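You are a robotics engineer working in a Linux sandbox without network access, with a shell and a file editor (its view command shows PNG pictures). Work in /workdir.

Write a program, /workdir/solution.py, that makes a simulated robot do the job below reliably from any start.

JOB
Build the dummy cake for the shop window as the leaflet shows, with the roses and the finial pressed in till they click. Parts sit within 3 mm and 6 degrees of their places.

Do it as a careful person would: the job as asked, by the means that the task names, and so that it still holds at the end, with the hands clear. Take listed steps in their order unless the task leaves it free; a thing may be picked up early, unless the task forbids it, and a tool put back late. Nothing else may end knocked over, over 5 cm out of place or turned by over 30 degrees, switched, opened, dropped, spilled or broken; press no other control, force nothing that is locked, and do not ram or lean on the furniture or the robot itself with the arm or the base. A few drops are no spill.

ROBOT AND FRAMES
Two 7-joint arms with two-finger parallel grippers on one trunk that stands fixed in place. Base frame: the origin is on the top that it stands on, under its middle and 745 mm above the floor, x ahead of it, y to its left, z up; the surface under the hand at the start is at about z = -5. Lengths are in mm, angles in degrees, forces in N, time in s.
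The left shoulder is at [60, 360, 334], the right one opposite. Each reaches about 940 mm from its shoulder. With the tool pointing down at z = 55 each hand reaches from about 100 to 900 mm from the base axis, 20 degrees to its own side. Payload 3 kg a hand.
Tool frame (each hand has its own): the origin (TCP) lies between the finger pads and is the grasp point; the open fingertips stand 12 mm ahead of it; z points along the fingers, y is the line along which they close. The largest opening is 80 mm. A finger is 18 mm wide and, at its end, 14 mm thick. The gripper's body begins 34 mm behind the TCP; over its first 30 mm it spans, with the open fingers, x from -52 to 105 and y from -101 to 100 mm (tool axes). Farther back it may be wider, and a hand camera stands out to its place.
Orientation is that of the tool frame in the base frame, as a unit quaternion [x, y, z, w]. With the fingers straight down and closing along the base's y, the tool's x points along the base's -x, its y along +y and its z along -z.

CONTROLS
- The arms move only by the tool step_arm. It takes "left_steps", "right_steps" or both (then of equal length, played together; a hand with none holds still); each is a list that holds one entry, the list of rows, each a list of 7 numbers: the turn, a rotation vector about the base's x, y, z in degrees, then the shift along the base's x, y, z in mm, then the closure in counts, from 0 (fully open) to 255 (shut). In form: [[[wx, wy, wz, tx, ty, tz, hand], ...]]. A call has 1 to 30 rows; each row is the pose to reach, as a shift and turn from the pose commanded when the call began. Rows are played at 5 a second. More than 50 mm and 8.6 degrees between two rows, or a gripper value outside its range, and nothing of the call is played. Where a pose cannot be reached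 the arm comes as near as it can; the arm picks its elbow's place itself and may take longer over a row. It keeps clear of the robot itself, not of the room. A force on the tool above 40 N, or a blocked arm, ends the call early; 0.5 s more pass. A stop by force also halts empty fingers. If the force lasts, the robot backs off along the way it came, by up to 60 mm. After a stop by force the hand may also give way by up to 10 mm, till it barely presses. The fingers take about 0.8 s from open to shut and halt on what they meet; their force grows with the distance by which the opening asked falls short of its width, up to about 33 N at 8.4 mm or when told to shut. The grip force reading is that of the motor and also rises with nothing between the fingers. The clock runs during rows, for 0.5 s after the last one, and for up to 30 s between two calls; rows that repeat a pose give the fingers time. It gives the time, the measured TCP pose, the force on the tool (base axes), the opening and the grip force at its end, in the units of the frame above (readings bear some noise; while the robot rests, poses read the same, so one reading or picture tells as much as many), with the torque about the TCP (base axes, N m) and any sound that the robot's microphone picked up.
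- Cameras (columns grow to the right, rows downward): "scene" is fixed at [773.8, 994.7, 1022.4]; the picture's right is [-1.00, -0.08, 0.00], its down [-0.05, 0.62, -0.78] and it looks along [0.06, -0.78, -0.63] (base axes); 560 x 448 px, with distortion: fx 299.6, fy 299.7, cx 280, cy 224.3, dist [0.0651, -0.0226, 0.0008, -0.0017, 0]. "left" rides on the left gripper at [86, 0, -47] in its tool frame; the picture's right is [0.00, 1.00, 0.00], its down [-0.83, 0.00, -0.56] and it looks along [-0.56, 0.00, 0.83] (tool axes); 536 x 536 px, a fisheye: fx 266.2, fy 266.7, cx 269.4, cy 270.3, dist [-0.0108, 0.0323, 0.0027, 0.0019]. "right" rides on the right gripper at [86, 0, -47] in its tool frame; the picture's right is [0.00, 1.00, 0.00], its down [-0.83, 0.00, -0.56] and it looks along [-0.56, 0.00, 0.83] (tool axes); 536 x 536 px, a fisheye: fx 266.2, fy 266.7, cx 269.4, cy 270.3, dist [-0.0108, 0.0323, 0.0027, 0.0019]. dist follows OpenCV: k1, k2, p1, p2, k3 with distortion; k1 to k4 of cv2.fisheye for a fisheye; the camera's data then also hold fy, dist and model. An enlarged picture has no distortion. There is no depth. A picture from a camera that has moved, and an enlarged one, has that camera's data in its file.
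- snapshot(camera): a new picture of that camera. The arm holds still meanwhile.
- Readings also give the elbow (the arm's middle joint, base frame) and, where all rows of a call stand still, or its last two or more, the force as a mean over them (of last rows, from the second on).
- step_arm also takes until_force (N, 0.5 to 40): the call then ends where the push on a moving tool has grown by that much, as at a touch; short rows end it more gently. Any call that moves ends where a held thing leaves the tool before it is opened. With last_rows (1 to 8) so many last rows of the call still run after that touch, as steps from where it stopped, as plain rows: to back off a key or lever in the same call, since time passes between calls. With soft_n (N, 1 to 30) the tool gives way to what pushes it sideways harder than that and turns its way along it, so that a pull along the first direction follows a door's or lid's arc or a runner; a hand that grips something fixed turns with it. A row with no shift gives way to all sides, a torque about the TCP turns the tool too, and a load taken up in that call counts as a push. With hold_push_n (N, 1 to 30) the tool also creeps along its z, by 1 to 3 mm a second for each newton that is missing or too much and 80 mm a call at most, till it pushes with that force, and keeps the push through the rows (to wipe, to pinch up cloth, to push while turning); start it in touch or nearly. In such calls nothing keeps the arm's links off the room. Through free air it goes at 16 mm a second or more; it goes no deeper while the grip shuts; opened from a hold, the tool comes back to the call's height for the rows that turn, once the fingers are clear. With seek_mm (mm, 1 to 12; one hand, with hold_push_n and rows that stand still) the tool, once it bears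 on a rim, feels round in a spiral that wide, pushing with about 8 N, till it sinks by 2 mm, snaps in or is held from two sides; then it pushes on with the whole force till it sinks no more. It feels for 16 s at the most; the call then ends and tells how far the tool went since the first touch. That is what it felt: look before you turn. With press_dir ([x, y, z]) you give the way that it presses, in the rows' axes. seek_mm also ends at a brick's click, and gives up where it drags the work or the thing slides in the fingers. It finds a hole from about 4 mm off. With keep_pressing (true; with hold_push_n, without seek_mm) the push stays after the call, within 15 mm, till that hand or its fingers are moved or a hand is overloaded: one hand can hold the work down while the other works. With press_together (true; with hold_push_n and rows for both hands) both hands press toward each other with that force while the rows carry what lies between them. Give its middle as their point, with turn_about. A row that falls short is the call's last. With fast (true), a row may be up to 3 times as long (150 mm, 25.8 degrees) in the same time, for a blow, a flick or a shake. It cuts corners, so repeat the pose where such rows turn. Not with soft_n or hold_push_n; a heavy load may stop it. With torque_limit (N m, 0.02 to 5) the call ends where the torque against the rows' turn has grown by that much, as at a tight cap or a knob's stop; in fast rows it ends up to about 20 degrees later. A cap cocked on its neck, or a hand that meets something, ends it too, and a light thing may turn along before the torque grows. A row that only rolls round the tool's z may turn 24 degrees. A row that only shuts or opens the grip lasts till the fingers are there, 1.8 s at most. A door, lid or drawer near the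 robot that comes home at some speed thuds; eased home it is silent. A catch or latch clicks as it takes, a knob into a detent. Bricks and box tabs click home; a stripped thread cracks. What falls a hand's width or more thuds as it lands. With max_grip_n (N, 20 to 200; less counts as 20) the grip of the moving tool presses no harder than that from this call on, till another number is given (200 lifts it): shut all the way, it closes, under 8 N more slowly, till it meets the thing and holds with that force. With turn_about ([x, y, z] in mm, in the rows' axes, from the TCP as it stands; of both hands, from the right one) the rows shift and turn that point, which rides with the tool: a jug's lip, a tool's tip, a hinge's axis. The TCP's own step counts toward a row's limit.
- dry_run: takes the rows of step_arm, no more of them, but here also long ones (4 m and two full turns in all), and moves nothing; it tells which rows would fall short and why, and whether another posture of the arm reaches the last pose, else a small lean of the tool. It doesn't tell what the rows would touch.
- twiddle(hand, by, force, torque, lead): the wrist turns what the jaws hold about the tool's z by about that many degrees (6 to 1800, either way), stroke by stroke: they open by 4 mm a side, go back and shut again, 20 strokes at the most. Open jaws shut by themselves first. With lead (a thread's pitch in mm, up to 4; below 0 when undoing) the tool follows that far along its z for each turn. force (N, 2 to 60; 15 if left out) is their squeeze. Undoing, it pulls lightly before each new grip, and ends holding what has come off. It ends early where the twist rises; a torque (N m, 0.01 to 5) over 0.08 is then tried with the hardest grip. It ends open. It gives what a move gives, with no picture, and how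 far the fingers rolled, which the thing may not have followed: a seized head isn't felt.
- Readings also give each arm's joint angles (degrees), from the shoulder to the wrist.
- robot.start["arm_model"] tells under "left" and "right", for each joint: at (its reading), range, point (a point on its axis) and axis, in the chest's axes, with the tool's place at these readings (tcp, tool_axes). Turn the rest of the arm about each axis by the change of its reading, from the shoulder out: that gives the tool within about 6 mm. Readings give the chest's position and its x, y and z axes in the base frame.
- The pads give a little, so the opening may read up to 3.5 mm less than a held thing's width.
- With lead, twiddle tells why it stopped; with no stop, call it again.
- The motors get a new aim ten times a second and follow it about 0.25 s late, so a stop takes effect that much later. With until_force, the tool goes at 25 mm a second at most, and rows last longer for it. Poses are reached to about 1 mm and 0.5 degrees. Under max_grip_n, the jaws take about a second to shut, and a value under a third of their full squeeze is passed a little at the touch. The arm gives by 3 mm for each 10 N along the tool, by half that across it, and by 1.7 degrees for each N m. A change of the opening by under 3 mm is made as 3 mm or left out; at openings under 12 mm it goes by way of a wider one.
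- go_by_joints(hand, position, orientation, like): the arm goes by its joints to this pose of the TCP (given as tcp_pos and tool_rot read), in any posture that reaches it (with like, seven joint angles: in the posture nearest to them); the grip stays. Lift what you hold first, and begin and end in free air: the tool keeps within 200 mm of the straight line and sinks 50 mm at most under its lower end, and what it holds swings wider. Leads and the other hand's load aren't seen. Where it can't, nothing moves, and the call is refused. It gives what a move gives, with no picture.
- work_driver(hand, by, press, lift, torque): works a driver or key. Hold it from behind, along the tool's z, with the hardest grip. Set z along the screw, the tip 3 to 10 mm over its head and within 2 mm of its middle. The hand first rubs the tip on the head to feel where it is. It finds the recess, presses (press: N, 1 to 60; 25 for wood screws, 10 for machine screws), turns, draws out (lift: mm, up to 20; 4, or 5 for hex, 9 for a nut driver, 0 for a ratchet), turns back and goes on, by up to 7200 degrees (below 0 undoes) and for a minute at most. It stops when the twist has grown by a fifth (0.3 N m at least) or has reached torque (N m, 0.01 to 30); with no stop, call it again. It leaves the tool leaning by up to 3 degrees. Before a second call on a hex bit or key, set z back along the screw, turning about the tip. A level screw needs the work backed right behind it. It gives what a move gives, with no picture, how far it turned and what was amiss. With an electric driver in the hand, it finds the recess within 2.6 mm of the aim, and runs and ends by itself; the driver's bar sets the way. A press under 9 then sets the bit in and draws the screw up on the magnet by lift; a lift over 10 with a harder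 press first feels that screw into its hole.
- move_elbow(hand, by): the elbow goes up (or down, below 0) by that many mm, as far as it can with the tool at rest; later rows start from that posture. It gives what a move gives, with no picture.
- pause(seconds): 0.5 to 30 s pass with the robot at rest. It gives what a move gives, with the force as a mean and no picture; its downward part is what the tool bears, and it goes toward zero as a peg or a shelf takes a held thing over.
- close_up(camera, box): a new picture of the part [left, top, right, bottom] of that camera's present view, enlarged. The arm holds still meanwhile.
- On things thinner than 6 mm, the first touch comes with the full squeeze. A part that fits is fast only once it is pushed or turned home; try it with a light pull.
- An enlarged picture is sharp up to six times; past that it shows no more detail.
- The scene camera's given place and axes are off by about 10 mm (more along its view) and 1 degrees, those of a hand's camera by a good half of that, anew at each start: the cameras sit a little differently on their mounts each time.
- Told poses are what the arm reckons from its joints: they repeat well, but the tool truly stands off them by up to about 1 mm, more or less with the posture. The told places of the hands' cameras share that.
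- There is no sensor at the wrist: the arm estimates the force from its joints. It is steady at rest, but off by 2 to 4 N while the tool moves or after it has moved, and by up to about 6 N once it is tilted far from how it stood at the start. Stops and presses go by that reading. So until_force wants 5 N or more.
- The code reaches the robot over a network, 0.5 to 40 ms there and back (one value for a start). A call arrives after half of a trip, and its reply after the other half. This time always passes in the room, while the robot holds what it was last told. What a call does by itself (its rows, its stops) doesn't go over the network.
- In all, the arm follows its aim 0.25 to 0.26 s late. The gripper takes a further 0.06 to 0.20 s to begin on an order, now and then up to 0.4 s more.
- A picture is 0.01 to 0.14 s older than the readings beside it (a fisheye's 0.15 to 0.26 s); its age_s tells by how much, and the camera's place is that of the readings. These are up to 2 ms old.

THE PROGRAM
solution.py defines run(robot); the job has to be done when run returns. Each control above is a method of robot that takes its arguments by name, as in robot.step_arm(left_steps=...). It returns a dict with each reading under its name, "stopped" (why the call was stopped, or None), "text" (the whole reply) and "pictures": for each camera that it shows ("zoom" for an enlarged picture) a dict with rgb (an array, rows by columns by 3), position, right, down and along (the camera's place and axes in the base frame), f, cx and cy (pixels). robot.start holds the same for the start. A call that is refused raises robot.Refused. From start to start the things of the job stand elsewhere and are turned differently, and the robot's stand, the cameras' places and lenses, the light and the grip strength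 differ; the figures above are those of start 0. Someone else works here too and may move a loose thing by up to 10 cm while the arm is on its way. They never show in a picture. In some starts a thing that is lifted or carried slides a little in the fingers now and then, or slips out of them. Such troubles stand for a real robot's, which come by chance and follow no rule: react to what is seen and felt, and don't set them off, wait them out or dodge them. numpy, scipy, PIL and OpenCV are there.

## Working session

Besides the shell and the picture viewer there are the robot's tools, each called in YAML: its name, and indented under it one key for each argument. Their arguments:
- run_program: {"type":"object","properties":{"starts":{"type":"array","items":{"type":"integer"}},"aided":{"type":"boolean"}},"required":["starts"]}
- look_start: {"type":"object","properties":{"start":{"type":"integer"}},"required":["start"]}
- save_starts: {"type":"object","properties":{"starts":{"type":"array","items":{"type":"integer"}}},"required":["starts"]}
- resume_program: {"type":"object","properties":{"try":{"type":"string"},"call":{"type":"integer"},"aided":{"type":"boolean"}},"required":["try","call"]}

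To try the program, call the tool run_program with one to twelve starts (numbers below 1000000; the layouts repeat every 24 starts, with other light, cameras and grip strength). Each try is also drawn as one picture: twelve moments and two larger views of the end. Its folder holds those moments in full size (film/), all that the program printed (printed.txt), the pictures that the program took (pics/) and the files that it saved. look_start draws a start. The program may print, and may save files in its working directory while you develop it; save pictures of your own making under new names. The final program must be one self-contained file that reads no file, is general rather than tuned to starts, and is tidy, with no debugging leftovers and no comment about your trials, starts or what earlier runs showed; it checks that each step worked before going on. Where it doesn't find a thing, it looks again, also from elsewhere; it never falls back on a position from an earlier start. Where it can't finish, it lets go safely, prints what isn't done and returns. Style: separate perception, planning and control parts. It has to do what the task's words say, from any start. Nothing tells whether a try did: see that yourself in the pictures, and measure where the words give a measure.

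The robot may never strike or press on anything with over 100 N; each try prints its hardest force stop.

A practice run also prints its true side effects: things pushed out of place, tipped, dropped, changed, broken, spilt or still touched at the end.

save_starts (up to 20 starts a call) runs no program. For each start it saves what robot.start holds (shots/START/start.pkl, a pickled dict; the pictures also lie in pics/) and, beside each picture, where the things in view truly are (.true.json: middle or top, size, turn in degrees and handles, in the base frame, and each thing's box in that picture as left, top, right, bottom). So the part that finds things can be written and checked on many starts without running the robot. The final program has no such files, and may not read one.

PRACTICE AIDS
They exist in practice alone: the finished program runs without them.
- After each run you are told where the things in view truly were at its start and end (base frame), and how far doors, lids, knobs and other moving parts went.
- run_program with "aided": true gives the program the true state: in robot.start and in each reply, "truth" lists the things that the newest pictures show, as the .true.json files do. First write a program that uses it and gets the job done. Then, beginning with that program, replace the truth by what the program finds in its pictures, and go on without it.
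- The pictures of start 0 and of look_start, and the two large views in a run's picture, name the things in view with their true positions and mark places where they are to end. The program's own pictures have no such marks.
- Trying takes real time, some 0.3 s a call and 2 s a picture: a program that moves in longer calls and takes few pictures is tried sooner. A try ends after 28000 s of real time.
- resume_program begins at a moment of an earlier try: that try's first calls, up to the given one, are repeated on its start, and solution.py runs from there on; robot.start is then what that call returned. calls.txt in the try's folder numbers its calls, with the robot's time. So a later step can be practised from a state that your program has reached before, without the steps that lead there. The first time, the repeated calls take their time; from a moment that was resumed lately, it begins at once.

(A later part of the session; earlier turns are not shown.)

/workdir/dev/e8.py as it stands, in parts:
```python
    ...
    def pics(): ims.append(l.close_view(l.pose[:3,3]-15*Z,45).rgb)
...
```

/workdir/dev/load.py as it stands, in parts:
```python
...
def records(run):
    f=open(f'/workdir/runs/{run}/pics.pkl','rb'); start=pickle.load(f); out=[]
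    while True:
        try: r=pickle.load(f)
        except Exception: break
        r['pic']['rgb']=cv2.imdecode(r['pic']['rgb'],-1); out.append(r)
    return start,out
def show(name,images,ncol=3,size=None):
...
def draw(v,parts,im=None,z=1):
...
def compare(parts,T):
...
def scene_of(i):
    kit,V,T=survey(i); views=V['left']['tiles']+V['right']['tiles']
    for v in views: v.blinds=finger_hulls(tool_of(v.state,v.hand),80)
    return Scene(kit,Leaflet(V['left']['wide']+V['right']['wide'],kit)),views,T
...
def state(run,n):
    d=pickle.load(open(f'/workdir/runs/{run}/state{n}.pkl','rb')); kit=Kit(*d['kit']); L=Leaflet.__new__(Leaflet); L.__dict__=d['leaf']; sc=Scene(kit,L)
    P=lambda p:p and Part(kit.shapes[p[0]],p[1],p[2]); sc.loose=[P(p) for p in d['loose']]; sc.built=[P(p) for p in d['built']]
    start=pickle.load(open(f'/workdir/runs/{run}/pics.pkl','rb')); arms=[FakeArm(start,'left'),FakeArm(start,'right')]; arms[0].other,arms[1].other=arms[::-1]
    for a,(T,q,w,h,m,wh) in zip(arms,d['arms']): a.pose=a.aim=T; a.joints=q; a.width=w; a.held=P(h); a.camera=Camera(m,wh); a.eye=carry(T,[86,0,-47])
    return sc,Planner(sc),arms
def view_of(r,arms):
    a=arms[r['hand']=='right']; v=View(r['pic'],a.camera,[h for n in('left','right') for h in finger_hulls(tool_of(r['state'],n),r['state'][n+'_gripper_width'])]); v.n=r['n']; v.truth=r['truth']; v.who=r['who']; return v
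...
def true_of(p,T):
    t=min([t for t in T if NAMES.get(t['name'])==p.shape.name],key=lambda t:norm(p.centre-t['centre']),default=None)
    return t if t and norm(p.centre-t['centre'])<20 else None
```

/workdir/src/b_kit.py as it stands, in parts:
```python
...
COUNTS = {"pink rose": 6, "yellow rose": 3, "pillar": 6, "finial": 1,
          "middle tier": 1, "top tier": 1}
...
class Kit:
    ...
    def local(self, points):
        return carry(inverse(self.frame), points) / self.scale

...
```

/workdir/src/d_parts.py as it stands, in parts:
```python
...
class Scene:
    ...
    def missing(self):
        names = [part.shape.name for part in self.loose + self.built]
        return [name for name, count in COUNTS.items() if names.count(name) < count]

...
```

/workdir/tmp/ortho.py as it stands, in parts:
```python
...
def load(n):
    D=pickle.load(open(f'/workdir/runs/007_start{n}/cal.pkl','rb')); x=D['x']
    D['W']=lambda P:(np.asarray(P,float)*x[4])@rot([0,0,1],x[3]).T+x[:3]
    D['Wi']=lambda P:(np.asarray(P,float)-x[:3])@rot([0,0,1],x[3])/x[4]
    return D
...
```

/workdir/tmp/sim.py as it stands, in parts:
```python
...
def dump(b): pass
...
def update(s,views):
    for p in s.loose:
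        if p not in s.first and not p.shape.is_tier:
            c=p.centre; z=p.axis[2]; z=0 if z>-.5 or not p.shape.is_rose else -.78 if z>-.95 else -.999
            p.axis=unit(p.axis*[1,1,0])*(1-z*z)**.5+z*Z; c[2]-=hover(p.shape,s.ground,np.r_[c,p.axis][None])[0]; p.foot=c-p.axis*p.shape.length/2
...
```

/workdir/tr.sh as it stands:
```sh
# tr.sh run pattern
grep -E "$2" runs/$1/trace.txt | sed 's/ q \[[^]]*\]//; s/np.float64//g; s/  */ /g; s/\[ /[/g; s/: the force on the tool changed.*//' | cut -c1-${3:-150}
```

```bash
cd /workdir && sh tr.sh 017_start23 '^ *# (take|SETBACK|looked|laid)' 200 | cut -c1-160 | tail -50; cat dev/load.py; ls runs/017_start23; head -c 3000 runs/017_start23/*.txt | head -60
```

```text
 # looked [130. 480. -79.] 13 ['pillar']
 # looked [130. 288. -65.] 14 ['pillar']
 # looked [-130. 96. -65.] 14 ['pillar']
 # looked [130. 96. -65.] 15 ['pillar']
 # looked [0. 0. 10.] 15 ['pillar']
 # looked [-130. -96. -65.] 15 ['pillar']
 # looked [130. -96. -65.] 15 ['pillar']
 # looked [-130. -288. -65.] 15 ['pillar']
 # looked [130. -288. -65.] 15 ['pillar']
 # looked [-130. -480. -79.] 15 ['pillar']
 # looked [130. -480. -79.] 15 ['pillar']
 # take pillar [3. 435. -73.] cost 10.0 (165, 0) [1.24 -1.14 1.51] 1.0 1.38 2.0
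 # laid [39. 351. -50.] [0.01 1. 0. ] -0.1
 # looked [39. 351. -50.] 14 ['pillar']
 # looked [130. 288. -65.] 14 ['pillar']
 # looked [130. 480. -79.] 14 ['pillar']
 # looked [-130. 288. -65.] 14 ['pillar']
 # looked [-130. 480. -79.] 14 ['pillar']
 # looked [130. 96. -65.] 14 ['pillar']
 # looked [-130. 96. -65.] 14 ['pillar']
 # looked [0. 0. 10.] 14 ['pillar']
 # looked [130. -96. -65.] 14 ['pillar']
 # looked [-130. -96. -65.] 14 ['pillar']
 # looked [130. -288. -65.] 14 ['pillar']
 # looked [-130. -288. -65.] 14 ['pillar']
 # looked [130. -480. -79.] 14 ['pillar']
 # looked [-130. -480. -79.] 14 ['pillar']
 # take pillar [41. 350. -51.] cost 3.2 (65, 0) [0.23 1.49 -1.11] 2.0 1.4 3.0
 # take middle tier [-74. -303. -37.] cost 0.9 (90, 0) [0.27 0.53 -0.67] 1.0 1.23 5.0
 # take yellow rose [-51. 432. -77.] cost 2.2 (90, 0) [-0.2 10.75 -0.96] 9.0 0.79 17.0
 # SETBACK the yellow rose has slid in the fingers
 # laid [80. 351. -30.] [1. -0.02 0. ] 14.0
 # looked [80. 351. -50.] 11 []
 # take yellow rose [144. 217. -66.] cost 5.1 (60, 0) [0.56 -1.76 -0.61] 10.0 1.31 23.0
 # take yellow rose [130. 460. -79.] cost 5.6 (30, 0) [0.17 0.04 -1.7 ] 2.0 1.42 2.0
 # take yellow rose [173. 145. -73.] cost 15.4 (-45, 0) [0.4 0.66 0.72] 2.0 1.23 2.0
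 # laid [41. 352. -46.] [-0.02 -0.97 -0.25] -0.8
 # looked [41. 352. -50.] 9 []
 # take yellow rose [41. 351. -49.] cost 4.0 (50, 0) [0.35 -1.04 -0.48] 0.0 1.38 1.0
 # take pillar [152. 182. -67.] cost 6.3 (40, 0) [0.06 0.54 0.67] 1.0 1.4 2.0
 # take pillar [122. 342. -56.] cost 9.5 (-15, 0) [-0.86 -0.78 0.94] 3.0 1.32 5.0
 # laid [60. 351. -49.] [0.87 0.49 0. ] -0.2
 # looked [60. 351. -50.] 7 []
 # take pillar [61. 351. -50.] cost 3.2 (60, 0) [1.26 -0.63 0.59] 0.0 1.41 2.0
 # take pillar [-120. 289. -65.] cost 14.0 (0, 0) [0.7 0.55 0.93] 2.0 1.37 3.0
 # laid [-61. 299. -50.] [-1. 0.01 0. ] -0.1
 # looked [-61. 299. -50.] 6 []
 # take pillar [-61. 299. -52.] cost 4.9 (50, 0) [-0.11 -0.4 -1.68] 1.0 1.4 1.0
 # take top tier [130. -373. -42.] cost 0.9 (90, 0) [0.8 -0.17 -0.23] 1.0 1.28 2.0
 # take finial [134. -202. -63.] cost 4.6 (30, 0) [-0.34 -0.55 -0.14] 2.0 1.44 2.0
# dev: load a traced run
import pickle, glob, sys, time, os
exec(''.join(open(f).read() for f in sorted(glob.glob('/workdir/src/[a-g]_*.py'))))
np.set_printoptions(precision=2,suppress=True,linewidth=200)
def records(run):
    f=open(f'/workdir/runs/{run}/pics.pkl','rb'); start=pickle.load(f); out=[]
    while True:
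        try: r=pickle.load(f)
        except Exception: break
        r['pic']['rgb']=cv2.imdecode(r['pic']['rgb'],-1); out.append(r)
    return start,out
def show(name,images,ncol=3,size=None):
    ims=[np.ascontiguousarray(i) for i in images]
    ims=[np.dstack([i]*3) if i.ndim==2 else i for i in ims]
    ims=[(np.clip(i,0,1)*255).astype(np.uint8) if i.dtype!=np.uint8 else i for i in ims]
    if size: ims=[cv2.resize(i,(size,int(round(size*i.shape[0]/i.shape[1]))),interpolation=cv2.INTER_AREA if size<i.shape[1] else cv2.INTER_LINEAR) for i in ims]
    h=max(i.shape[0] for i in ims); w=max(i.shape[1] for i in ims)
    out=np.zeros((h*((len(ims)+ncol-1)//ncol),w*ncol,3),np.uint8)
    for k,i in enumerate(ims): out[k//ncol*h:k//ncol*h+i.shape[0],k%ncol*w:k%ncol*w+i.shape[1]]=i
    cv2.imwrite(f'/workdir/tmp/{name}.png',out[...,::-1])
SURVEYS={i:f'{10 if i<3 else 11:03d}_start{i}' for i in range(14)}
def survey(i):
    run=SURVEYS.get(i,i); s,R=records(run); cams={'left':Camera(),'right':Camera()}
    V=[]
    for r in R:
        v=View(r['pic'],cams[r['hand']]); v.hand=r['hand']; v.n=r['n']; v.state=r['state']; v.who=r['who']; V.append(v)
    out={}
    for h in cams:
        L=[v for v in V if v.hand==h][-16:]
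        out[h]=dict(wide=[L[0],L[6]],cal=[L[1],L[7]]+L[12:],tiles=L[2:6]+L[8:12])
    f=f'/workdir/runs/{run}/kit.pkl'
    if not os.path.exists(f):
        kit=calibrate(out['right']['cal']+out['left']['cal'],sight_kit(V[2]))
        pickle.dump((kit.centre,kit.yaw,kit.scale,{h:(c.mount,c.white) for h,c in cams.items()}),open(f,'wb'))
    c,y,sc,m=pickle.load(open(f,'rb'))
    for h in cams: cams[h].mount,cams[h].white=m[h]
    return Kit(c,y,sc),out,R[4]['truth']
def ortho(v,kit,z,xr=(-300,260),yr=(-640,640),res=1.):
    g=grid(np.arange(*xr,res),np.arange(*yr,res),[z]).reshape(len(np.arange(*xr,res)),-1,3)
    px=v.project(kit.at(g)); im=sample(v.rgb,px); im[~v.inside(px)]=0; return im
def tool_of(st,h): return pose(Rotation.from_quat(st[h+'_tool_rot']).as_matrix(),st[h+'_tcp_pos'])
def draw(v,parts,im=None,z=1):
    im=cv2.resize(v.rgb,None,fx=z,fy=z) if im is None else im
    for p in parts:
        if not v.shows(p.centre,-60): continue
        for group in set(p.shape.colours):
            m=np.zeros(im.shape[:2],np.uint8)
            for h,c in zip(p.hulls(),p.shape.colours):
                if c==group: cv2.fillConvexPoly(m,cv2.convexHull(np.clip((v.project(h)+.5)*z-.5,-9999,9999).round().astype(np.int32)),1)
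            cv2.drawContours(im,cv2.findContours(m,cv2.RETR_LIST,1)[0],-1,[(0,0,255),(0,255,0),(255,0,255),(255,255,0),(0,255,255),(0,0,255),(255,0,0)][group],1)
    return im
NAMES={'middle cake tier':'middle tier','top cake tier':'top tier','cake pillar':'pillar','pink sugar rose':'pink rose','yellow sugar rose':'yellow rose'}
def compare(parts,T):
    left=list(parts); bad=[]; errs=[]
    for t in T:
        c=[p for p in left if p.shape.name==NAMES[t['name']]]
        p=min(c,key=lambda p:norm(p.centre-t['centre']),default=None)
        if p is None or norm(p.centre-t['centre'])>20: bad.append(('MISS',t['name'],t['centre'],t['tilt'])); continue
        left.remove(p); e=p.centre-t['centre']; dt=angle_between(p.axis,Z)-t['tilt']; errs.append(np.r_[e,dt])
        if norm(e)>3.5 or abs(dt)>10: bad.append((p.shape.name,t['centre'],e.round(1).tolist(),t['tilt'],round(float(dt)),round(float(p.merit),2)))
    return bad,left,np.array(errs)
def paint(E,ch=(0,1,2,4)):
    E=E[...,list(ch)].astype(float); C=np.array([[1,1,1],[0,1,0],[1,.2,.8],[1,.8,0]])
    return (((E.max(2)+1)/2)**1.5)[...,None]*C[E.argmax(2)]
def scene_of(i):
    kit,V,T=survey(i); views=V['left']['tiles']+V['right']['tiles']
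    for v in views: v.blinds=finger_hulls(tool_of(v.state,v.hand),80)
    return Scene(kit,Leaflet(V['left']['wide']+V['right']['wide'],kit)),views,T
class FakeArm:
    def __init__(s,start,name):
        s.name=name; s.side=1 if name=='left' else -1; s.width=80
        s.chain=Chain(start["arm_model"][name],pose(np.transpose(start["chest axes"]),start["chest position"]))
        s.park()
    def park(s): s.pose=pose(tool_down(s.side*25),[420,s.side*530,380]); s.joints=s.chain.solve(s.pose)[0][0]
def lean_of(m,part): f=-m.tool[:3,:3].T@part.axis; return round(float(np.degrees(np.arctan2(f[2],f[0])))),round(float(np.degrees(np.arcsin(np.clip(f[1],-1,1)))))
def kept(run):
    s,R=records(run); pics={r['n']:r for r in R}; f=open(f'/workdir/runs/{run}/keep.pkl','rb'); out=[]; shapes={}
    while True:
        try: k=pickle.load(f)
        except EOFError: break
        sc=k['parts'][0][1]
        if not shapes: shapes={q.name:replace(q,scale=sc) for q in SHAPES}
        k['parts']=[Part(shapes[n],a,b) for n,_,a,b in k['parts']]; V=[]
        for n,told,mount,white,blinds in k['views']:
            v=View(pics[n]['pic'],Camera(mount,white),blinds); v.raw=v.told; v.told=told; v.truth=pics[n]['truth']; v.n=n; V.append(v)
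        k['views']=V; out.append(k)
    return out
def dots(v,p,im=None,c=(0,0,255)):
    im=v.rgb.copy() if im is None else im
    for x,y in v.project(outline_points(p,v.position)[0]): cv2.circle(im,(int(round(x)),int(round(y))),1,c,-1)
    return im
def planning(i):
    f=f'/workdir/tmp/leaf{i}.pkl'
    if not os.path.exists(f): sc=scene_of(i)[0]; pickle.dump((sc.kit.centre,sc.kit.yaw,sc.kit.scale,sc.leaflet.__dict__),open(f,'wb'))
    c,y,s,d=pickle.load(open(f,'rb')); kit=Kit(c,y,s); L=Leaflet.__new__(Leaflet); L.__dict__=d; sc=Scene(kit,L)
    start=pickle.load(open(f'/workdir/runs/{SURVEYS[i]}/pics.pkl','rb')); arms=[FakeArm(start,'left'),FakeArm(start,'right')]; arms[0].other,arms[1].other=arms[::-1]
    sc.loose=[Part(kit.shapes[n],f,a) for n,f,a in pickle.load(open(f'/workdir/tmp/parts{i}.pkl','rb'))]
    return sc,Planner(sc),arms
def note(*a): pass
def state(run,n):
    d=pickle.load(open(f'/workdir/runs/{run}/state{n}.pkl','rb')); kit=Kit(*d['kit']); L=Leaflet.__new__(Leaflet); L.__dict__=d['leaf']; sc=Scene(kit,L)
    P=lambda p:p and Part(kit.shapes[p[0]],p[1],p[2]); sc.loose=[P(p) for p in d['loose']]; sc.built=[P(p) for p in d['built']]
    start=pickle.load(open(f'/workdir/runs/{run}/pics.pkl','rb')); arms=[FakeArm(start,'left'),FakeArm(start,'right')]; arms[0].other,arms[1].other=arms[::-1]
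    for a,(T,q,w,h,m,wh) in zip(arms,d['arms']): a.pose=a.aim=T; a.joints=q; a.width=w; a.held=P(h); a.camera=Camera(m,wh); a.eye=carry(T,[86,0,-47])
    return sc,Planner(sc),arms
def view_of(r,arms):
    a=arms[r['hand']=='right']; v=View(r['pic'],a.camera,[h for n in('left','right') for h in finger_hulls(tool_of(r['state'],n),r['state'][n+'_gripper_width'])]); v.n=r['n']; v.truth=r['truth']; v.who=r['who']; return v
def hovers(run):
    n,H=pickle.load(open(f'/workdir/runs/{run}/hover.pkl','rb')); sc,pl,arms=state(run,n); R={r['n']:r for r in records(run)[1]}
    for h in H:
        sc.loose,sc.built=([Part(sc.kit.shapes[a],b,c) for a,b,c in h[k]] for k in('loose','built'))
        yield sc,sc.loose[h['k']],view_of(R[h['n']],arms)
def true_of(p,T):
    t=min([t for t in T if NAMES.get(t['name'])==p.shape.name],key=lambda t:norm(p.centre-t['centre']),default=None)
    return t if t and norm(p.centre-t['centre'])<20 else None
calls.txt
film
film.png
keep.pkl
pics
pics.pkl
printed.txt
solution.py
state1126.pkl
state250.pkl
state281.pkl
state406.pkl
state564.pkl
state581.pkl
state822.pkl
trace.txt
==> runs/017_start23/calls.txt <==
1 0.1 s snapshot
2 0.1 s snapshot
3 3.0 s step_arm
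4 4.3 s go_by_joints
5 6.6 s step_arm
6 9.8 s step_arm
7 9.8 s snapshot
8 13.0 s step_arm
9 13.0 s snapshot
10 13.1 s close_up
11 13.1 s close_up
12 13.2 s close_up
13 13.2 s close_up
14 13.3 s close_up
15 15.6 s step_arm
16 15.7 s snapshot
17 15.7 s close_up
18 15.8 s close_up
19 15.8 s close_up
20 15.9 s close_up
21 15.9 s close_up
22 18.3 s step_arm
23 18.3 s close_up
24 21.7 s step_arm
25 22.9 s go_by_joints
26 22.9 s close_up
27 26.5 s step_arm
28 26.5 s close_up
29 29.9 s step_arm
30 29.9 s close_up
31 36.5 s step_arm
32 39.2 s step_arm
33 40.5 s go_by_joints
34 40.5 s snapshot
35 40.6 s close_up
36 40.6 s close_up
37 40.7 s close_up
38 40.7 s close_up
39 40.8 s close_up
40 42.9 s step_arm
41 43.0 s snapshot
42 43.0 s close_up
43 43.1 s close_up
44 43.1 s close_up
45 43.1 s close_up
46 43.2 s close_up
47 45.0 s step_arm
48 45.0 s close_up
49 48.4 s step_arm
50 48.4 s close_up
51 51.8 s step_arm
52 53.1 s go_by_joints
53 53.2 s close_up
54 56.5 s step_arm
55 56.5 s close_up
56 63.1 s step_arm
57 64.2 s step_arm
58 65.6 s go_by_joints
59 98.1 s step_arm
```

```bash
cd /workdir && cat tmp/k2.py; grep -n "pic" runs/017_start23/trace.txt | awk -F: '{print $2}' | awk '$1>=555 && $1<=600' | cut -c1-100; cat > tmp/p23.py <<'E'
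exec(open('/workdir/dev/load.py').read())
run=sys.argv[1]; sn=int(sys.argv[2]); ns=[int(a) for a in sys.argv[3:]]
sc,pl,arms=state(run,sn); R={r['n']:r for r in records(run)[1]}
ims=[]
for n in ns:
    v=view_of(R[n],arms); ims+= [v.rgb, draw(v,sc.loose)]
show('a',ims,2,640)
for p in sc.loose:
    t=true_of(p,v.truth or [])
    print(p.shape.name, sc.kit.local(p.centre).round(), p.axis.round(2), t and (np.array(t['centre'])-p.centre).round(1), t and t['tilt'])
for t in v.truth or []: print(t['name'], sc.kit.local(np.array(t['centre'])).round(), t['tilt'])
E
python3 tmp/p23.py 017_start23 564 41 43 44
```

```text
exec(open('/workdir/dev/load.py').read())
def crop(v,p,im,size=240):
    r=int((max(p.shape.length/2,p.shape.radius)+14)*v.px_per_mm(p.centre)); return cv2.resize(cv2.getRectSubPix(im,(2*r,2*r),tuple(map(float,v.project(p.centre)))),(size,size))
def shot(v,p,size=240):
    r=int((max(p.shape.length/2,p.shape.radius)+14)*v.px_per_mm(p.centre)); im=crop(v,p,v.rgb,size)
    for x,y in (v.project(outline_points(p,v.position)[0])-v.project(p.centre))*size/2/r+size/2-.5:
        if 0<=x<size-1 and 0<=y<size-1: im[int(round(y)),int(round(x))]=(0,0,255)
    return im
if __name__=='__main__' and len(sys.argv)>2:
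    K=[k for k in kept(sys.argv[1]) if k['tag'] in sys.argv[2] and int(sys.argv[3])<=k['n']<=int(sys.argv[4])]
    print([k['n'] for k in K]); ims=[shot(v,k['parts'][1]) for k in K for v in k['views']]
    show('a',ims,min(5,len(ims)))
559 l pic close_view<approach<fetch<complete<insist
569 l pic close_view<look_round<tidy_up<insist
571 l pic close_view<look_round<tidy_up<insist
576 l pic close_view<approach<fetch<complete<insist
585 l pic close_view<look_round<tidy_up<insist
587 l pic close_view<look_round<tidy_up<insist
589 l pic close_view<look_round<search<tidy_up<insist
592 l pic close_view<look_round<search<tidy_up<insist
594 l pic close_view<look_round<search<tidy_up<insist
597 l pic close_view<look_round<search<tidy_up<insist
599 l pic close_view<look_round<search<tidy_up<insist
pink rose [ 21.  -5. -66.] [-0.78  0.35  0.52] None None
pink rose [-40.   6. -61.] [ 0.18 -0.47  0.86] None None
middle tier [ -75. -303.  -37.] [-0.  0.  1.] [1.  0.2 0.7] 0
top tier [ 129. -373.  -43.] [ 0.   -0.01  1.  ] [0.6 1.2 1.2] 0
finial [ 135. -203.  -63.] [-0.31  0.95 -0.05] None None
yellow rose [174. 143. -74.] [-0.04 -0.59 -0.8 ] [0.3 1.5 1.5] 143
yellow rose [-47. 449. -78.] [ 0.31 -0.67  0.67] None None
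pillar [-118.  280.  -60.] [-0.15  0.96 -0.23] [-1.1  7.9 -5.5] 90
yellow rose [144. 218. -65.] [0.72 0.38 0.57] [ 0.8 -0.4 -0.7] 61
yellow rose [137. 231. -59.] [-0.    0.01  1.  ] [  6.7 -13.5  -6.6] 61
yellow rose [130. 460. -78.] [-0.56 -0.83 -0.03] None None
pillar [  2. 435. -73.] [-0.04 -0.95  0.31] [-0.1 -0.4 -0.3] 72
yellow rose [-49. 474. -81.] [ 0.28 -0.85  0.45] None None
pillar [151. 182. -67.] [-0.99 -0.09  0.08] [ 0.7 -0.1  0.2] 87
pillar [-41. 435. -59.] [-0.43 -0.31 -0.85] None None
middle cake tier [ -74. -303.  -36.] 0
top cake tier [ 130. -372.  -42.] 0
cake pillar [152. 182. -67.] 87
cake pillar [  2. 435. -73.] 72
cake pillar [-130.  421.  -55.] 0
cake pillar [-119.  288.  -66.] 90
cake pillar [ 56. 421. -55.] 0
cake pillar [-49. 446. -79.] 90
pink sugar rose [-185.  202.  -78.] 90
pink sugar rose [169. 430. -78.] 90
pink sugar rose [ 190. -112.  -77.] 90
pink sugar rose [-162.  380.  -72.] 180
pink sugar rose [-167.  182.  -78.] 90
pink sugar rose [183. 326. -78.] 90
yellow sugar rose [174. 145. -72.] 143
yellow sugar rose [144. 218. -66.] 61
```

```bash
cd /workdir && python3 tmp/p23.py 017_start23 564 37 559 569 >/dev/null
```

```text
(no output)
```

View /workdir/tmp/a.png

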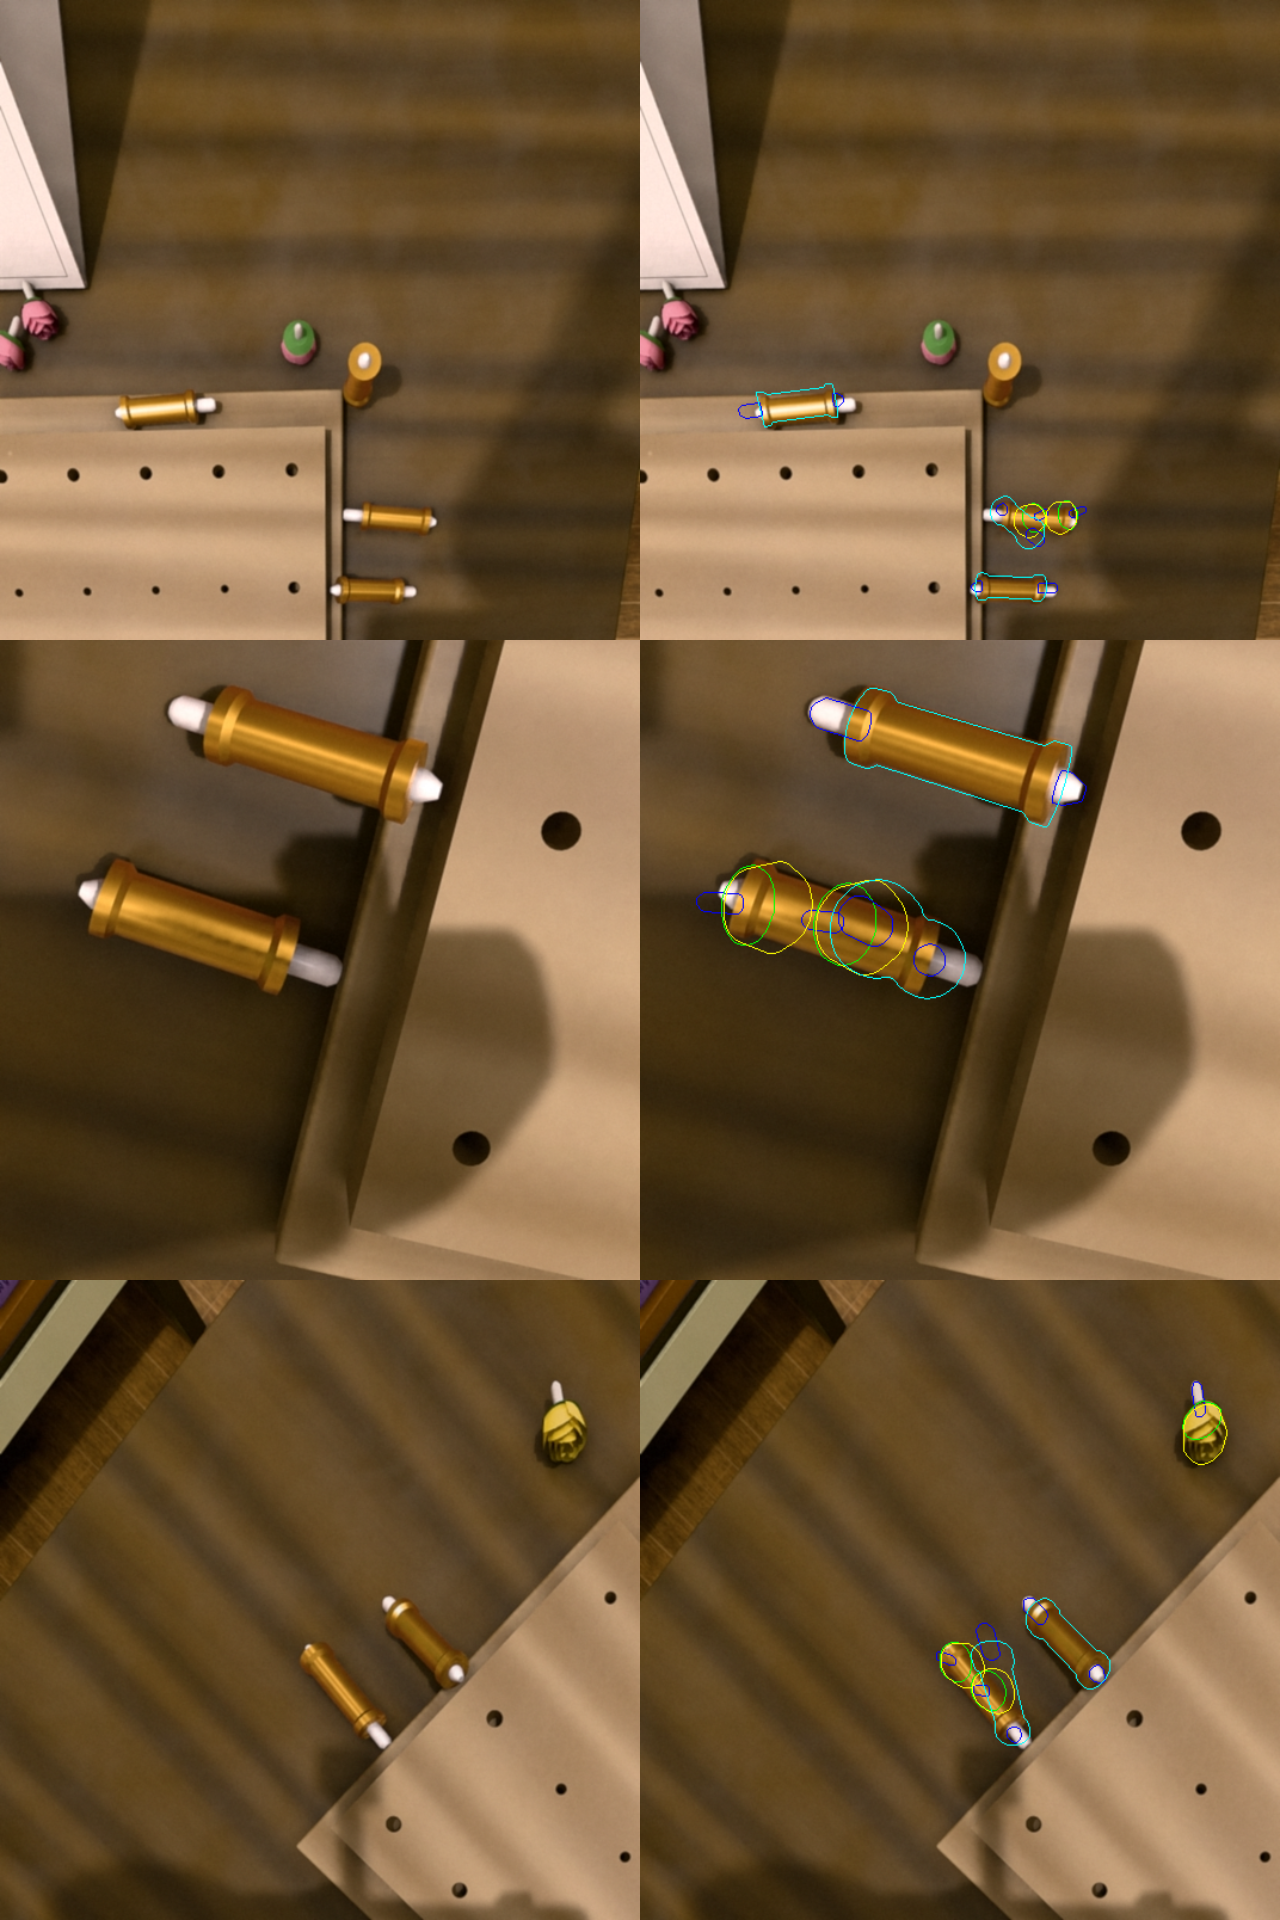

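```bash
cd /workdir && cat tmp/detall.sh; cat tmp/det*.py | head -40; nproc; free -g; cat src/b_kit.py
```

```text
export OMP_NUM_THREADS=1 OPENBLAS_NUM_THREADS=1; (python3 tmp/det.py 0 1 2 3 4 5 6 > tmp/o1.txt 2>&1 & python3 tmp/det.py 7 8 9 10 11 12 13 > tmp/o2.txt 2>&1; wait); cat tmp/o1.txt tmp/o2.txt | sed "s/\.0,/,/g; s/'//g"
exec(open('/workdir/dev/load.py').read())
for i in map(int,sys.argv[1:]):
    sc,views,T=scene_of(i); t1=time.time(); sc.discover(views)
    bad,left,errs=compare(sc.loose,T); names=[p.shape.name for p in sc.loose]
    print(i,'t%.0f'%(time.time()-t1),'min %.2f'%min(p.merit for p in sc.loose if p not in left),'err',np.sqrt((errs**2).mean(0)).round(1),'missing',sc.missing(),'extra',[(p.shape.name[:3],round(float(p.merit),2),*(p.centre.round().tolist() if names.count(p.shape.name)>COUNTS[p.shape.name] else [])) for p in left])
    for b in bad: print('    ',*b)
    pickle.dump([(p.shape.name,p.foot,p.axis) for p in sc.loose],open(f'/workdir/tmp/parts{i}.pkl','wb'))
2
               total        used        free      shared  buff/cache   available
Mem:               3           0           3           0           0           3
Swap:              0           0           0
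# ======================================================================================
# The kit. Its sizes share one scale factor, which is measured at each start.
# ======================================================================================

COLOURS = ["white", "green", "pink", "yellow", "gold", "icing", "trim"]


@dataclass(eq=False)
class Shape:
    """A solid of revolution. Each row of the outline is a height over the foot, a radius,
    and the colour of the surface from there to the next row."""
    name: str
    outline: list
    sink: float = 0.0       # how much of the foot goes into a socket; of a tier, its top face
    scale: float = 1.0

    def __post_init__(self):
        self.z, self.r = self.scale * np.array([row[:2] for row in self.outline], float).T
        self.z = self.z + 0.002 * np.arange(len(self.z))     # so that every band is a cone
        self.colours = np.array([COLOURS.index(row[2]) for row in self.outline[:-1]])
        self.length, self.radius = self.z[-1], self.r.max()
        self.seat = self.sink * self.scale
        self.is_rose, self.is_tier = "rose" in self.name, "tier" in self.name

    def radius_at(self, z):
        return np.interp(z, self.z, self.r, left=0, right=0)

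    def distance(self, z, r):
        """How far the points at these heights and radii lie outside; below 0 inside."""
        rise, flare = np.diff(self.z), np.diff(self.r)
        dz, dr = z[..., None] - self.z[:-1], r[..., None] - self.r[:-1]
        share = np.clip((dz * rise + dr * flare) / (rise ** 2 + flare ** 2), 0, 1)
        gap = np.hypot(dz - share * rise, dr - share * flare).min(-1)
        return np.where(r < self.radius_at(z), -gap, gap)

    def cast(self, origins, rays):
        """How far each ray runs till it meets the surface (or infinity), and the band it meets."""
        (ox, oy, oz), (dx, dy, dz) = (np.moveaxis(v, -1, 0)[..., None] for v in (origins, rays))
        slope = np.diff(self.r) / np.diff(self.z)
        p, q = slope * dz, self.r[:-1] + slope * (oz - self.z[:-1])
        square = (q * dx - p * ox) ** 2 + (q * dy - p * oy) ** 2 - (ox * dy - oy * dx) ** 2
        run = (p * q - ox * dx - oy * dy - np.sqrt(abs(square))) / (dx * dx + dy * dy - p * p + 1e-12)
        z = oz + run * dz
        run = np.where((square > 0) & (z >= self.z[:-1]) & (z <= self.z[1:]), run, np.inf)
        return run.min(-1), run.argmin(-1)


def rose(colour):
    return Shape(colour + " rose", [
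        (0, 0, "white"), (0, 1.15, "white"), (2.1, 2.47, "white"), (12.7, 2.47, "green"),
        (12.7, 5.8, "green"), (16.9, 10, "green"), (16.9, 9.4, colour), (25.5, 11.2, colour),
        (30, 8.6, colour), (32.2, 4, colour), (32.2, 0, None)], sink=12.7)


def tier(name, plate, body, top, post, length):
    return Shape(name, [
        (0, 0, "trim"), (0, plate, "trim"), (7.5, plate, "trim"), (7.5, body, "trim"),
        (27, body, "icing"), (top - 4, body, "icing"), (top - 1.2, body - 1.2, "icing"),
        (top, body - 4, "icing"), (top, post, "icing"), (length - 1.5, post, "icing"),
        (length, post - 1.5, "icing"), (length, 0, None)], sink=top)


def socket(name, hole):
    return Shape(name, [(0, 0, "gold"), (0, 7.2, "gold"), (0, hole, "trim"), (0, 0, None)])


SHAPES = [
    socket("rose socket", 2.7), socket("pillar socket", 4.2),
    rose("pink"), rose("yellow"),
    Shape("pillar", [
        (0, 0, "white"), (0, 2, "white"), (2.3, 3.83, "white"), (13.8, 3.83, "gold"),
        (13.8, 9.62, "gold"), (17.9, 9.62, "gold"), (19.9, 7.88, "gold"), (57.4, 7.88, "gold"),
        (59.3, 9.62, "gold"), (63.1, 9.62, "gold"), (63.1, 3.85, "white"), (65.3, 3.85, "white"),
        (69, 1.8, "white"), (69, 0, None)], sink=13.8),
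    Shape("finial", [
        (0, 0, "gold"), (0, 13.6, "gold"), (23, 13.6, "gold"), (26.6, 4.9, "gold"),
        (30.7, 4.9, "white"), (36.5, 11.4, "white"), (39, 12.7, "white"), (44, 12.7, "white"),
        (46.5, 11.5, "white"), (56.7, 3, "white"), (62.6, 0.9, "white"), (62.6, 0, None)]),
    tier("middle tier", 76.2, 68.2, 52.6, 7.8, 77.3),
    tier("top tier", 48.8, 41.8, 46.9, 7.4, 66.6),
]
COUNTS = {"pink rose": 6, "yellow rose": 3, "pillar": 6, "finial": 1,
          "middle tier": 1, "top tier": 1}

# The bottom tier, its board and the rack are one piece. Its frame lies in the middle of
# the bottom tier's top face, with y toward the rack.
PINK_SOCKETS = ring(90, np.arange(30, 360, 60))
GOLD_SOCKETS = ring(54.8, [180, 60, -60])
UPPER_GOLD_SOCKETS = ring(33.15, [180, 60, -60])        # in the middle tier's top face
YELLOW_SOCKETS = ring(54.15, [0, 120, -120])
SOCKET_RING, PILLAR_HOLE, PILLAR_HEIGHT = 7.2, 4.2, 49.0
RACK_SOCKETS = grid([-78.3, 0, 83.2], 171.2 + 50.85 * np.arange(5), [-59.9])
BOTTOM_TIER = Shape("bottom tier", [
    (0, 0, "trim"), (0, 122, "trim"), (7, 122, "trim"), (7, 112, "trim"), (13, 112, "trim"),
    (13, 108, "icing"), (75.4, 108, "icing"), (75.4, 0, None)], sink=75.4)
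# Opposite corners of the blocks that loose parts can lie on.
TABLE = np.array([[-700, -618, -130], [228, 618, -89.5]])
BOARD = np.array([[-131.3, -410, -89.5], [160, 410, -75.4]])
RACK = np.array([[-105, 148, -75.4], [110, 398, -59.9]])


@dataclass(eq=False)
class Part:
    """A shape at a place: the middle of its foot and the direction from there to its top."""
    shape: Shape
    foot: np.ndarray
    axis: np.ndarray
    merit: float = 0.0      # how plainly the pictures showed it

    def at(self, z):
        return self.foot + np.multiply.outer(z, self.axis)

    @property
    def centre(self):
        return self.at(self.shape.length / 2)

    @property
    def frame(self):
        return pose(frame_along(self.axis), self.foot)

    @property
    def guess(self):
        """The centre and the way from the foot to it, as a matcher takes them."""
        return np.r_[self.centre, self.centre - self.foot][None]

    def carried(self, frame):
        return Part(self.shape, carry(frame, self.foot), frame[:3, :3] @ self.axis)

    def distance(self, points):
        """How far points lie outside the part; below 0 inside."""
        z = (points - self.foot) @ self.axis
        return self.shape.distance(z, norm(points - self.at(z)))

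    def overlaps(self, other):
        z = np.linspace(0.1, 0.9, 9) * self.shape.length
        return (other.distance(self.at(z)) < self.shape.radius_at(z) - 5).any()

    def hulls(self, margin=0.0):
        """The corner points of convex pieces that together make up the part."""
        circles = carry(self.frame, ring(self.shape.r[:, None] + margin, np.arange(0, 360, 10),
                                         self.shape.z[:, None]))
        return list(np.concatenate([circles[:-1], circles[1:]], 1))


def over(block, points):
    return ((points[..., :2] >= block[0, :2]) & (points[..., :2] <= block[1, :2])).all(-1)


class Kit:
    """Where the fixed part of the kit stands and how large everything is."""

    def __init__(self, centre, yaw, scale):
        self.centre, self.yaw, self.scale = np.array(centre, float), yaw, scale
        self.frame = pose(turn(Z, yaw), centre)
        self.shapes = {s.name: replace(s, scale=scale) for s in SHAPES}
        self.table = TABLE / [scale, scale, 1]
        self.bottom_tier = Part(replace(BOTTOM_TIER, scale=scale), self.at(BOARD[1] * Z), Z)

    def at(self, points):
        return carry(self.frame, self.scale * np.asarray(points, float))

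    def local(self, points):
        return carry(inverse(self.frame), points) / self.scale

    def ground(self, points):
        """The height of the table, the board or the rack under each point."""
        p = self.local(points)
        rows, columns = (abs(p[..., i:i + 1] - np.unique(RACK_SOCKETS[:, i])).min(-1) for i in (0, 1))
        on_rack = over(RACK, p) & (np.hypot(rows, columns) > PILLAR_HOLE)
        heights = np.where(on_rack, RACK[1, 2], np.where(over(BOARD, p), BOARD[1, 2], TABLE[1, 2]))
        return self.centre[2] + self.scale * heights

    def hides(self, points, eye):
        """Which points the board or the rack hides from a viewpoint above them."""
        p, hidden = self.local(points), False
        slopes = self.local(eye) - p
        slopes /= slopes[..., 2:]
        for block in BOARD, RACK:
            depth = block[1, 2] - p[..., 2]
            hidden |= (depth > 1) & over(block, p + depth[..., None] * slopes)
        return hidden
```

```bash
cd /workdir && cat >> dev/load.py <<'E'
def last_state(run): return max(int(f.split('state')[-1][:-4]) for f in glob.glob(f'/workdir/runs/{run}/state*.pkl'))
def some_records(run,upto):
    f=open(f'/workdir/runs/{run}/pics.pkl','rb'); start=pickle.load(f); out=[]
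    while True:
        try: r=pickle.load(f)
        except Exception: break
        if r['n']>upto: break
        r['pic']['rgb']=cv2.imdecode(r['pic']['rgb'],-1); out.append(r)
    return out
def any_survey(i):
    if str(i).isdigit() and int(i)<14: return scene_of(int(i))
    run=f'017_start{i}' if str(i).isdigit() else i
    sc,pl,arms=state(run,last_state(run)); sc.loose=[]; sc.built=[]
    R=[r for r in some_records(run,70) if 'set_up' in r['who'] and 'close_view' in r['who']]; views=[]
    for h in 'right','left':
        L=[r for r in R if r['hand']==h][-14:]; views+=[view_of(r,arms) for r in L[1:5]+L[6:10]]
    T=max((r['truth'] for r in R if r['truth']),key=len)
    return sc,views,T
E
cat > tmp/det.py <<'E'
exec(open('/workdir/dev/load.py').read())
for i in sys.argv[1:]:
    sc,views,T=any_survey(i); t1=time.time(); sc.update(views)
    bad,left,errs=compare(sc.loose,T); names=[p.shape.name for p in sc.loose]
    print(i,'t%.0f'%(time.time()-t1),'min',np.sort([p.merit for p in sc.loose if p not in left])[:4],'err',np.sqrt((errs**2).mean(0)).round(1),'missing',sc.missing(),'extra',[(p.shape.name[:3],round(float(p.merit),2),*(sc.kit.local(p.centre).round().tolist() if names.count(p.shape.name)>COUNTS[p.shape.name] else [])) for p in left],flush=True)
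    for b in bad: print('    ',*b)
    if i.isdigit() and int(i)<14: pickle.dump([(p.shape.name,p.foot,p.axis) for p in sc.loose],open(f'/workdir/tmp/parts{i}.pkl','wb'))
E
cat > tmp/detall.sh <<'E'
export OMP_NUM_THREADS=1 OPENBLAS_NUM_THREADS=1; (python3 tmp/det.py 0 1 2 3 4 5 6 7 8 9 10 11 > tmp/o1.txt 2>&1 & python3 tmp/det.py 12 13 14 15 16 17 18 19 20 21 22 23 > tmp/o2.txt 2>&1; wait); cat tmp/o1.txt tmp/o2.txt | sed "s/\.0,/,/g; s/'//g"
E
bash tmp/detall.sh
```

```text
0 t29 min [1.08 1.12 1.17 1.18] err [1.1 0.6 0.6 1.4] missing [] extra [(yel, 1.36), (fin, 1.34)]
1 t30 min [1.15 1.16 1.22 1.24] err [0.4 0.6 0.5 1.7] missing [] extra [(yel, 1.34), (fin, 1.41)]
2 t29 min [1.14 1.14 1.16 1.18] err [0.5 0.6 1.2 1.5] missing [] extra [(yel, 1.1), (fin, 1.23)]
3 t30 min [1.02 1.2  1.22 1.23] err [0.6 0.7 1.3 2.5] missing [] extra [(yel, 1.31), (fin, 1.38)]
4 t32 min [0.96 1.16 1.19 1.19] err [0.5 0.3 0.5 1.2] missing [] extra [(yel, 1.21), (fin, 1.31)]
5 t41 min [0.85 1.14 1.15 1.15] err [1.  0.9 1.2 2. ] missing [] extra [(yel, 1.26), (fin, 1.37)]
     pillar [419, 57, 18.0] [-1.8, 0.4, -3.0] 50 5 1.17
6 t29 min [1.15 1.2  1.21 1.23] err [0.4 0.9 0.8 1.1] missing [] extra [(yel, 1.27), (fin, 1.43)]
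7 t27 min [1.03 1.05 1.06 1.08] err [0.8 0.8 0.9 1.9] missing [] extra [(yel, 1.24), (fin, 1.36)]
8 t34 min [1.17 1.19 1.19 1.22] err [0.8 0.4 0.7 1.3] missing [] extra [(yel, 1.23), (fin, 1.3)]
9 t31 min [1.09 1.09 1.11 1.17] err [0.6 0.6 0.7 1.1] missing [] extra [(yel, 1.24), (fin, 1.36)]
10 t25 min [0.84 0.97 1.14 1.17] err [0.4 0.4 0.8 1. ] missing [] extra [(yel, 1.3), (fin, 1.46)]
11 t47 min [1.19 1.19 1.23 1.24] err [0.6 0.4 0.8 2. ] missing [] extra [(fin, 1.4), (yel, 1.32)]
12 t34 min [1.12 1.14 1.17 1.18] err [0.6 0.7 0.6 2.5] missing [] extra [(yel, 1.27), (fin, 1.36)]
13 t29 min [0.96 1.06 1.09 1.14] err [0.6 0.6 0.8 2.2] missing [] extra [(yel, 1.27), (fin, 1.37)]
14 t29 min [1.12 1.14 1.15 1.17] err [0.6 0.5 0.6 1.6] missing [] extra [(yel, 1.36), (fin, 1.23)]
15 t27 min [0.98 1.12 1.12 1.16] err [1.9 0.8 2.1 3.1] missing [] extra [(yel, 1.18), (fin, 1.41)]
     pillar [654, 365, 7.0] [2.8, 0, -3.1] 90 0 1.27
     pillar [551, 370, 7.0] [2.1, 0.4, -3.7] 90 0 1.28
     pillar [715, 407, 7.0] [2.7, -0.1, -2.7] 90 0 1.25
     pink rose [710, 299, 22.0] [2.4, 0.1, -2.8] 90 -1 1.26
     pink rose [728, 260, 22.0] [2.9, -1.1, -2.4] 90 -7 1.12
     yellow rose [512, 456, 9.0] [1.9, 1.1, -2.8] 90 -7 1.31
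16 t39 min [0.91 0.97 0.98 1.  ] err [1.9 0.5 0.9 1.9] missing [] extra [(yel, 1.01), (fin, 1.32)]
     pink rose [684, 345, 24.0] [4, -0.4, -0.2] 90 3 1.0
     pink rose [587, 398, 11.0] [3.5, -0.4, -0.4] 90 -1 0.91
     pink rose [697, 252, 24.0] [3.4, 0.2, -1.1] 90 -2 0.97
17 t33 min [1.18 1.2  1.21 1.23] err [0.4 0.7 0.5 1.3] missing [] extra [(yel, 1.34), (fin, 1.43)]
18 t55 min [0.99 1.05 1.06 1.09] err [0.4 0.8 0.6 0.8] missing [pillar] extra [(yel, 1.29, 125, 375, -65.0), (fin, 1.24), (yel, 0.9, -151, 237, -73.0)]
     MISS cake pillar [423, 142, 24.0] 0
19 t39 min [1.08 1.1  1.13 1.15] err [0.4 0.5 1.1 1.4] missing [] extra [(yel, 1.34), (fin, 1.35), (pil, 0.87, -152, 183, -66.0)]
20 t28 min [1.07 1.1  1.11 1.18] err [0.7 0.5 0.8 1.4] missing [] extra [(yel, 1.31), (fin, 1.24)]
21 t39 min [1.1  1.14 1.2  1.21] err [0.7 0.6 0.6 2.1] missing [] extra [(yel, 1.25), (fin, 1.42)]
22 t26 min [0.93 1.04 1.05 1.07] err [0.4 0.6 0.7 1.9] missing [] extra [(yel, 1.21), (fin, 1.16)]
23 t57 min [0.86 0.94 0.98 1.08] err [1.8 0.9 1.2 5.3] missing [pillar] extra [(yel, 1.32, 131, 460, -77.0), (yel, 1.01, -44, 469, -78.0), (fin, 1.37), (yel, 0.81, -48, 432, -75.0)]
     MISS cake pillar [517, 289, 6.0] 90
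     yellow rose [704, 62, 19.0] [6, 2, 2.2] 61 -18 1.13
```

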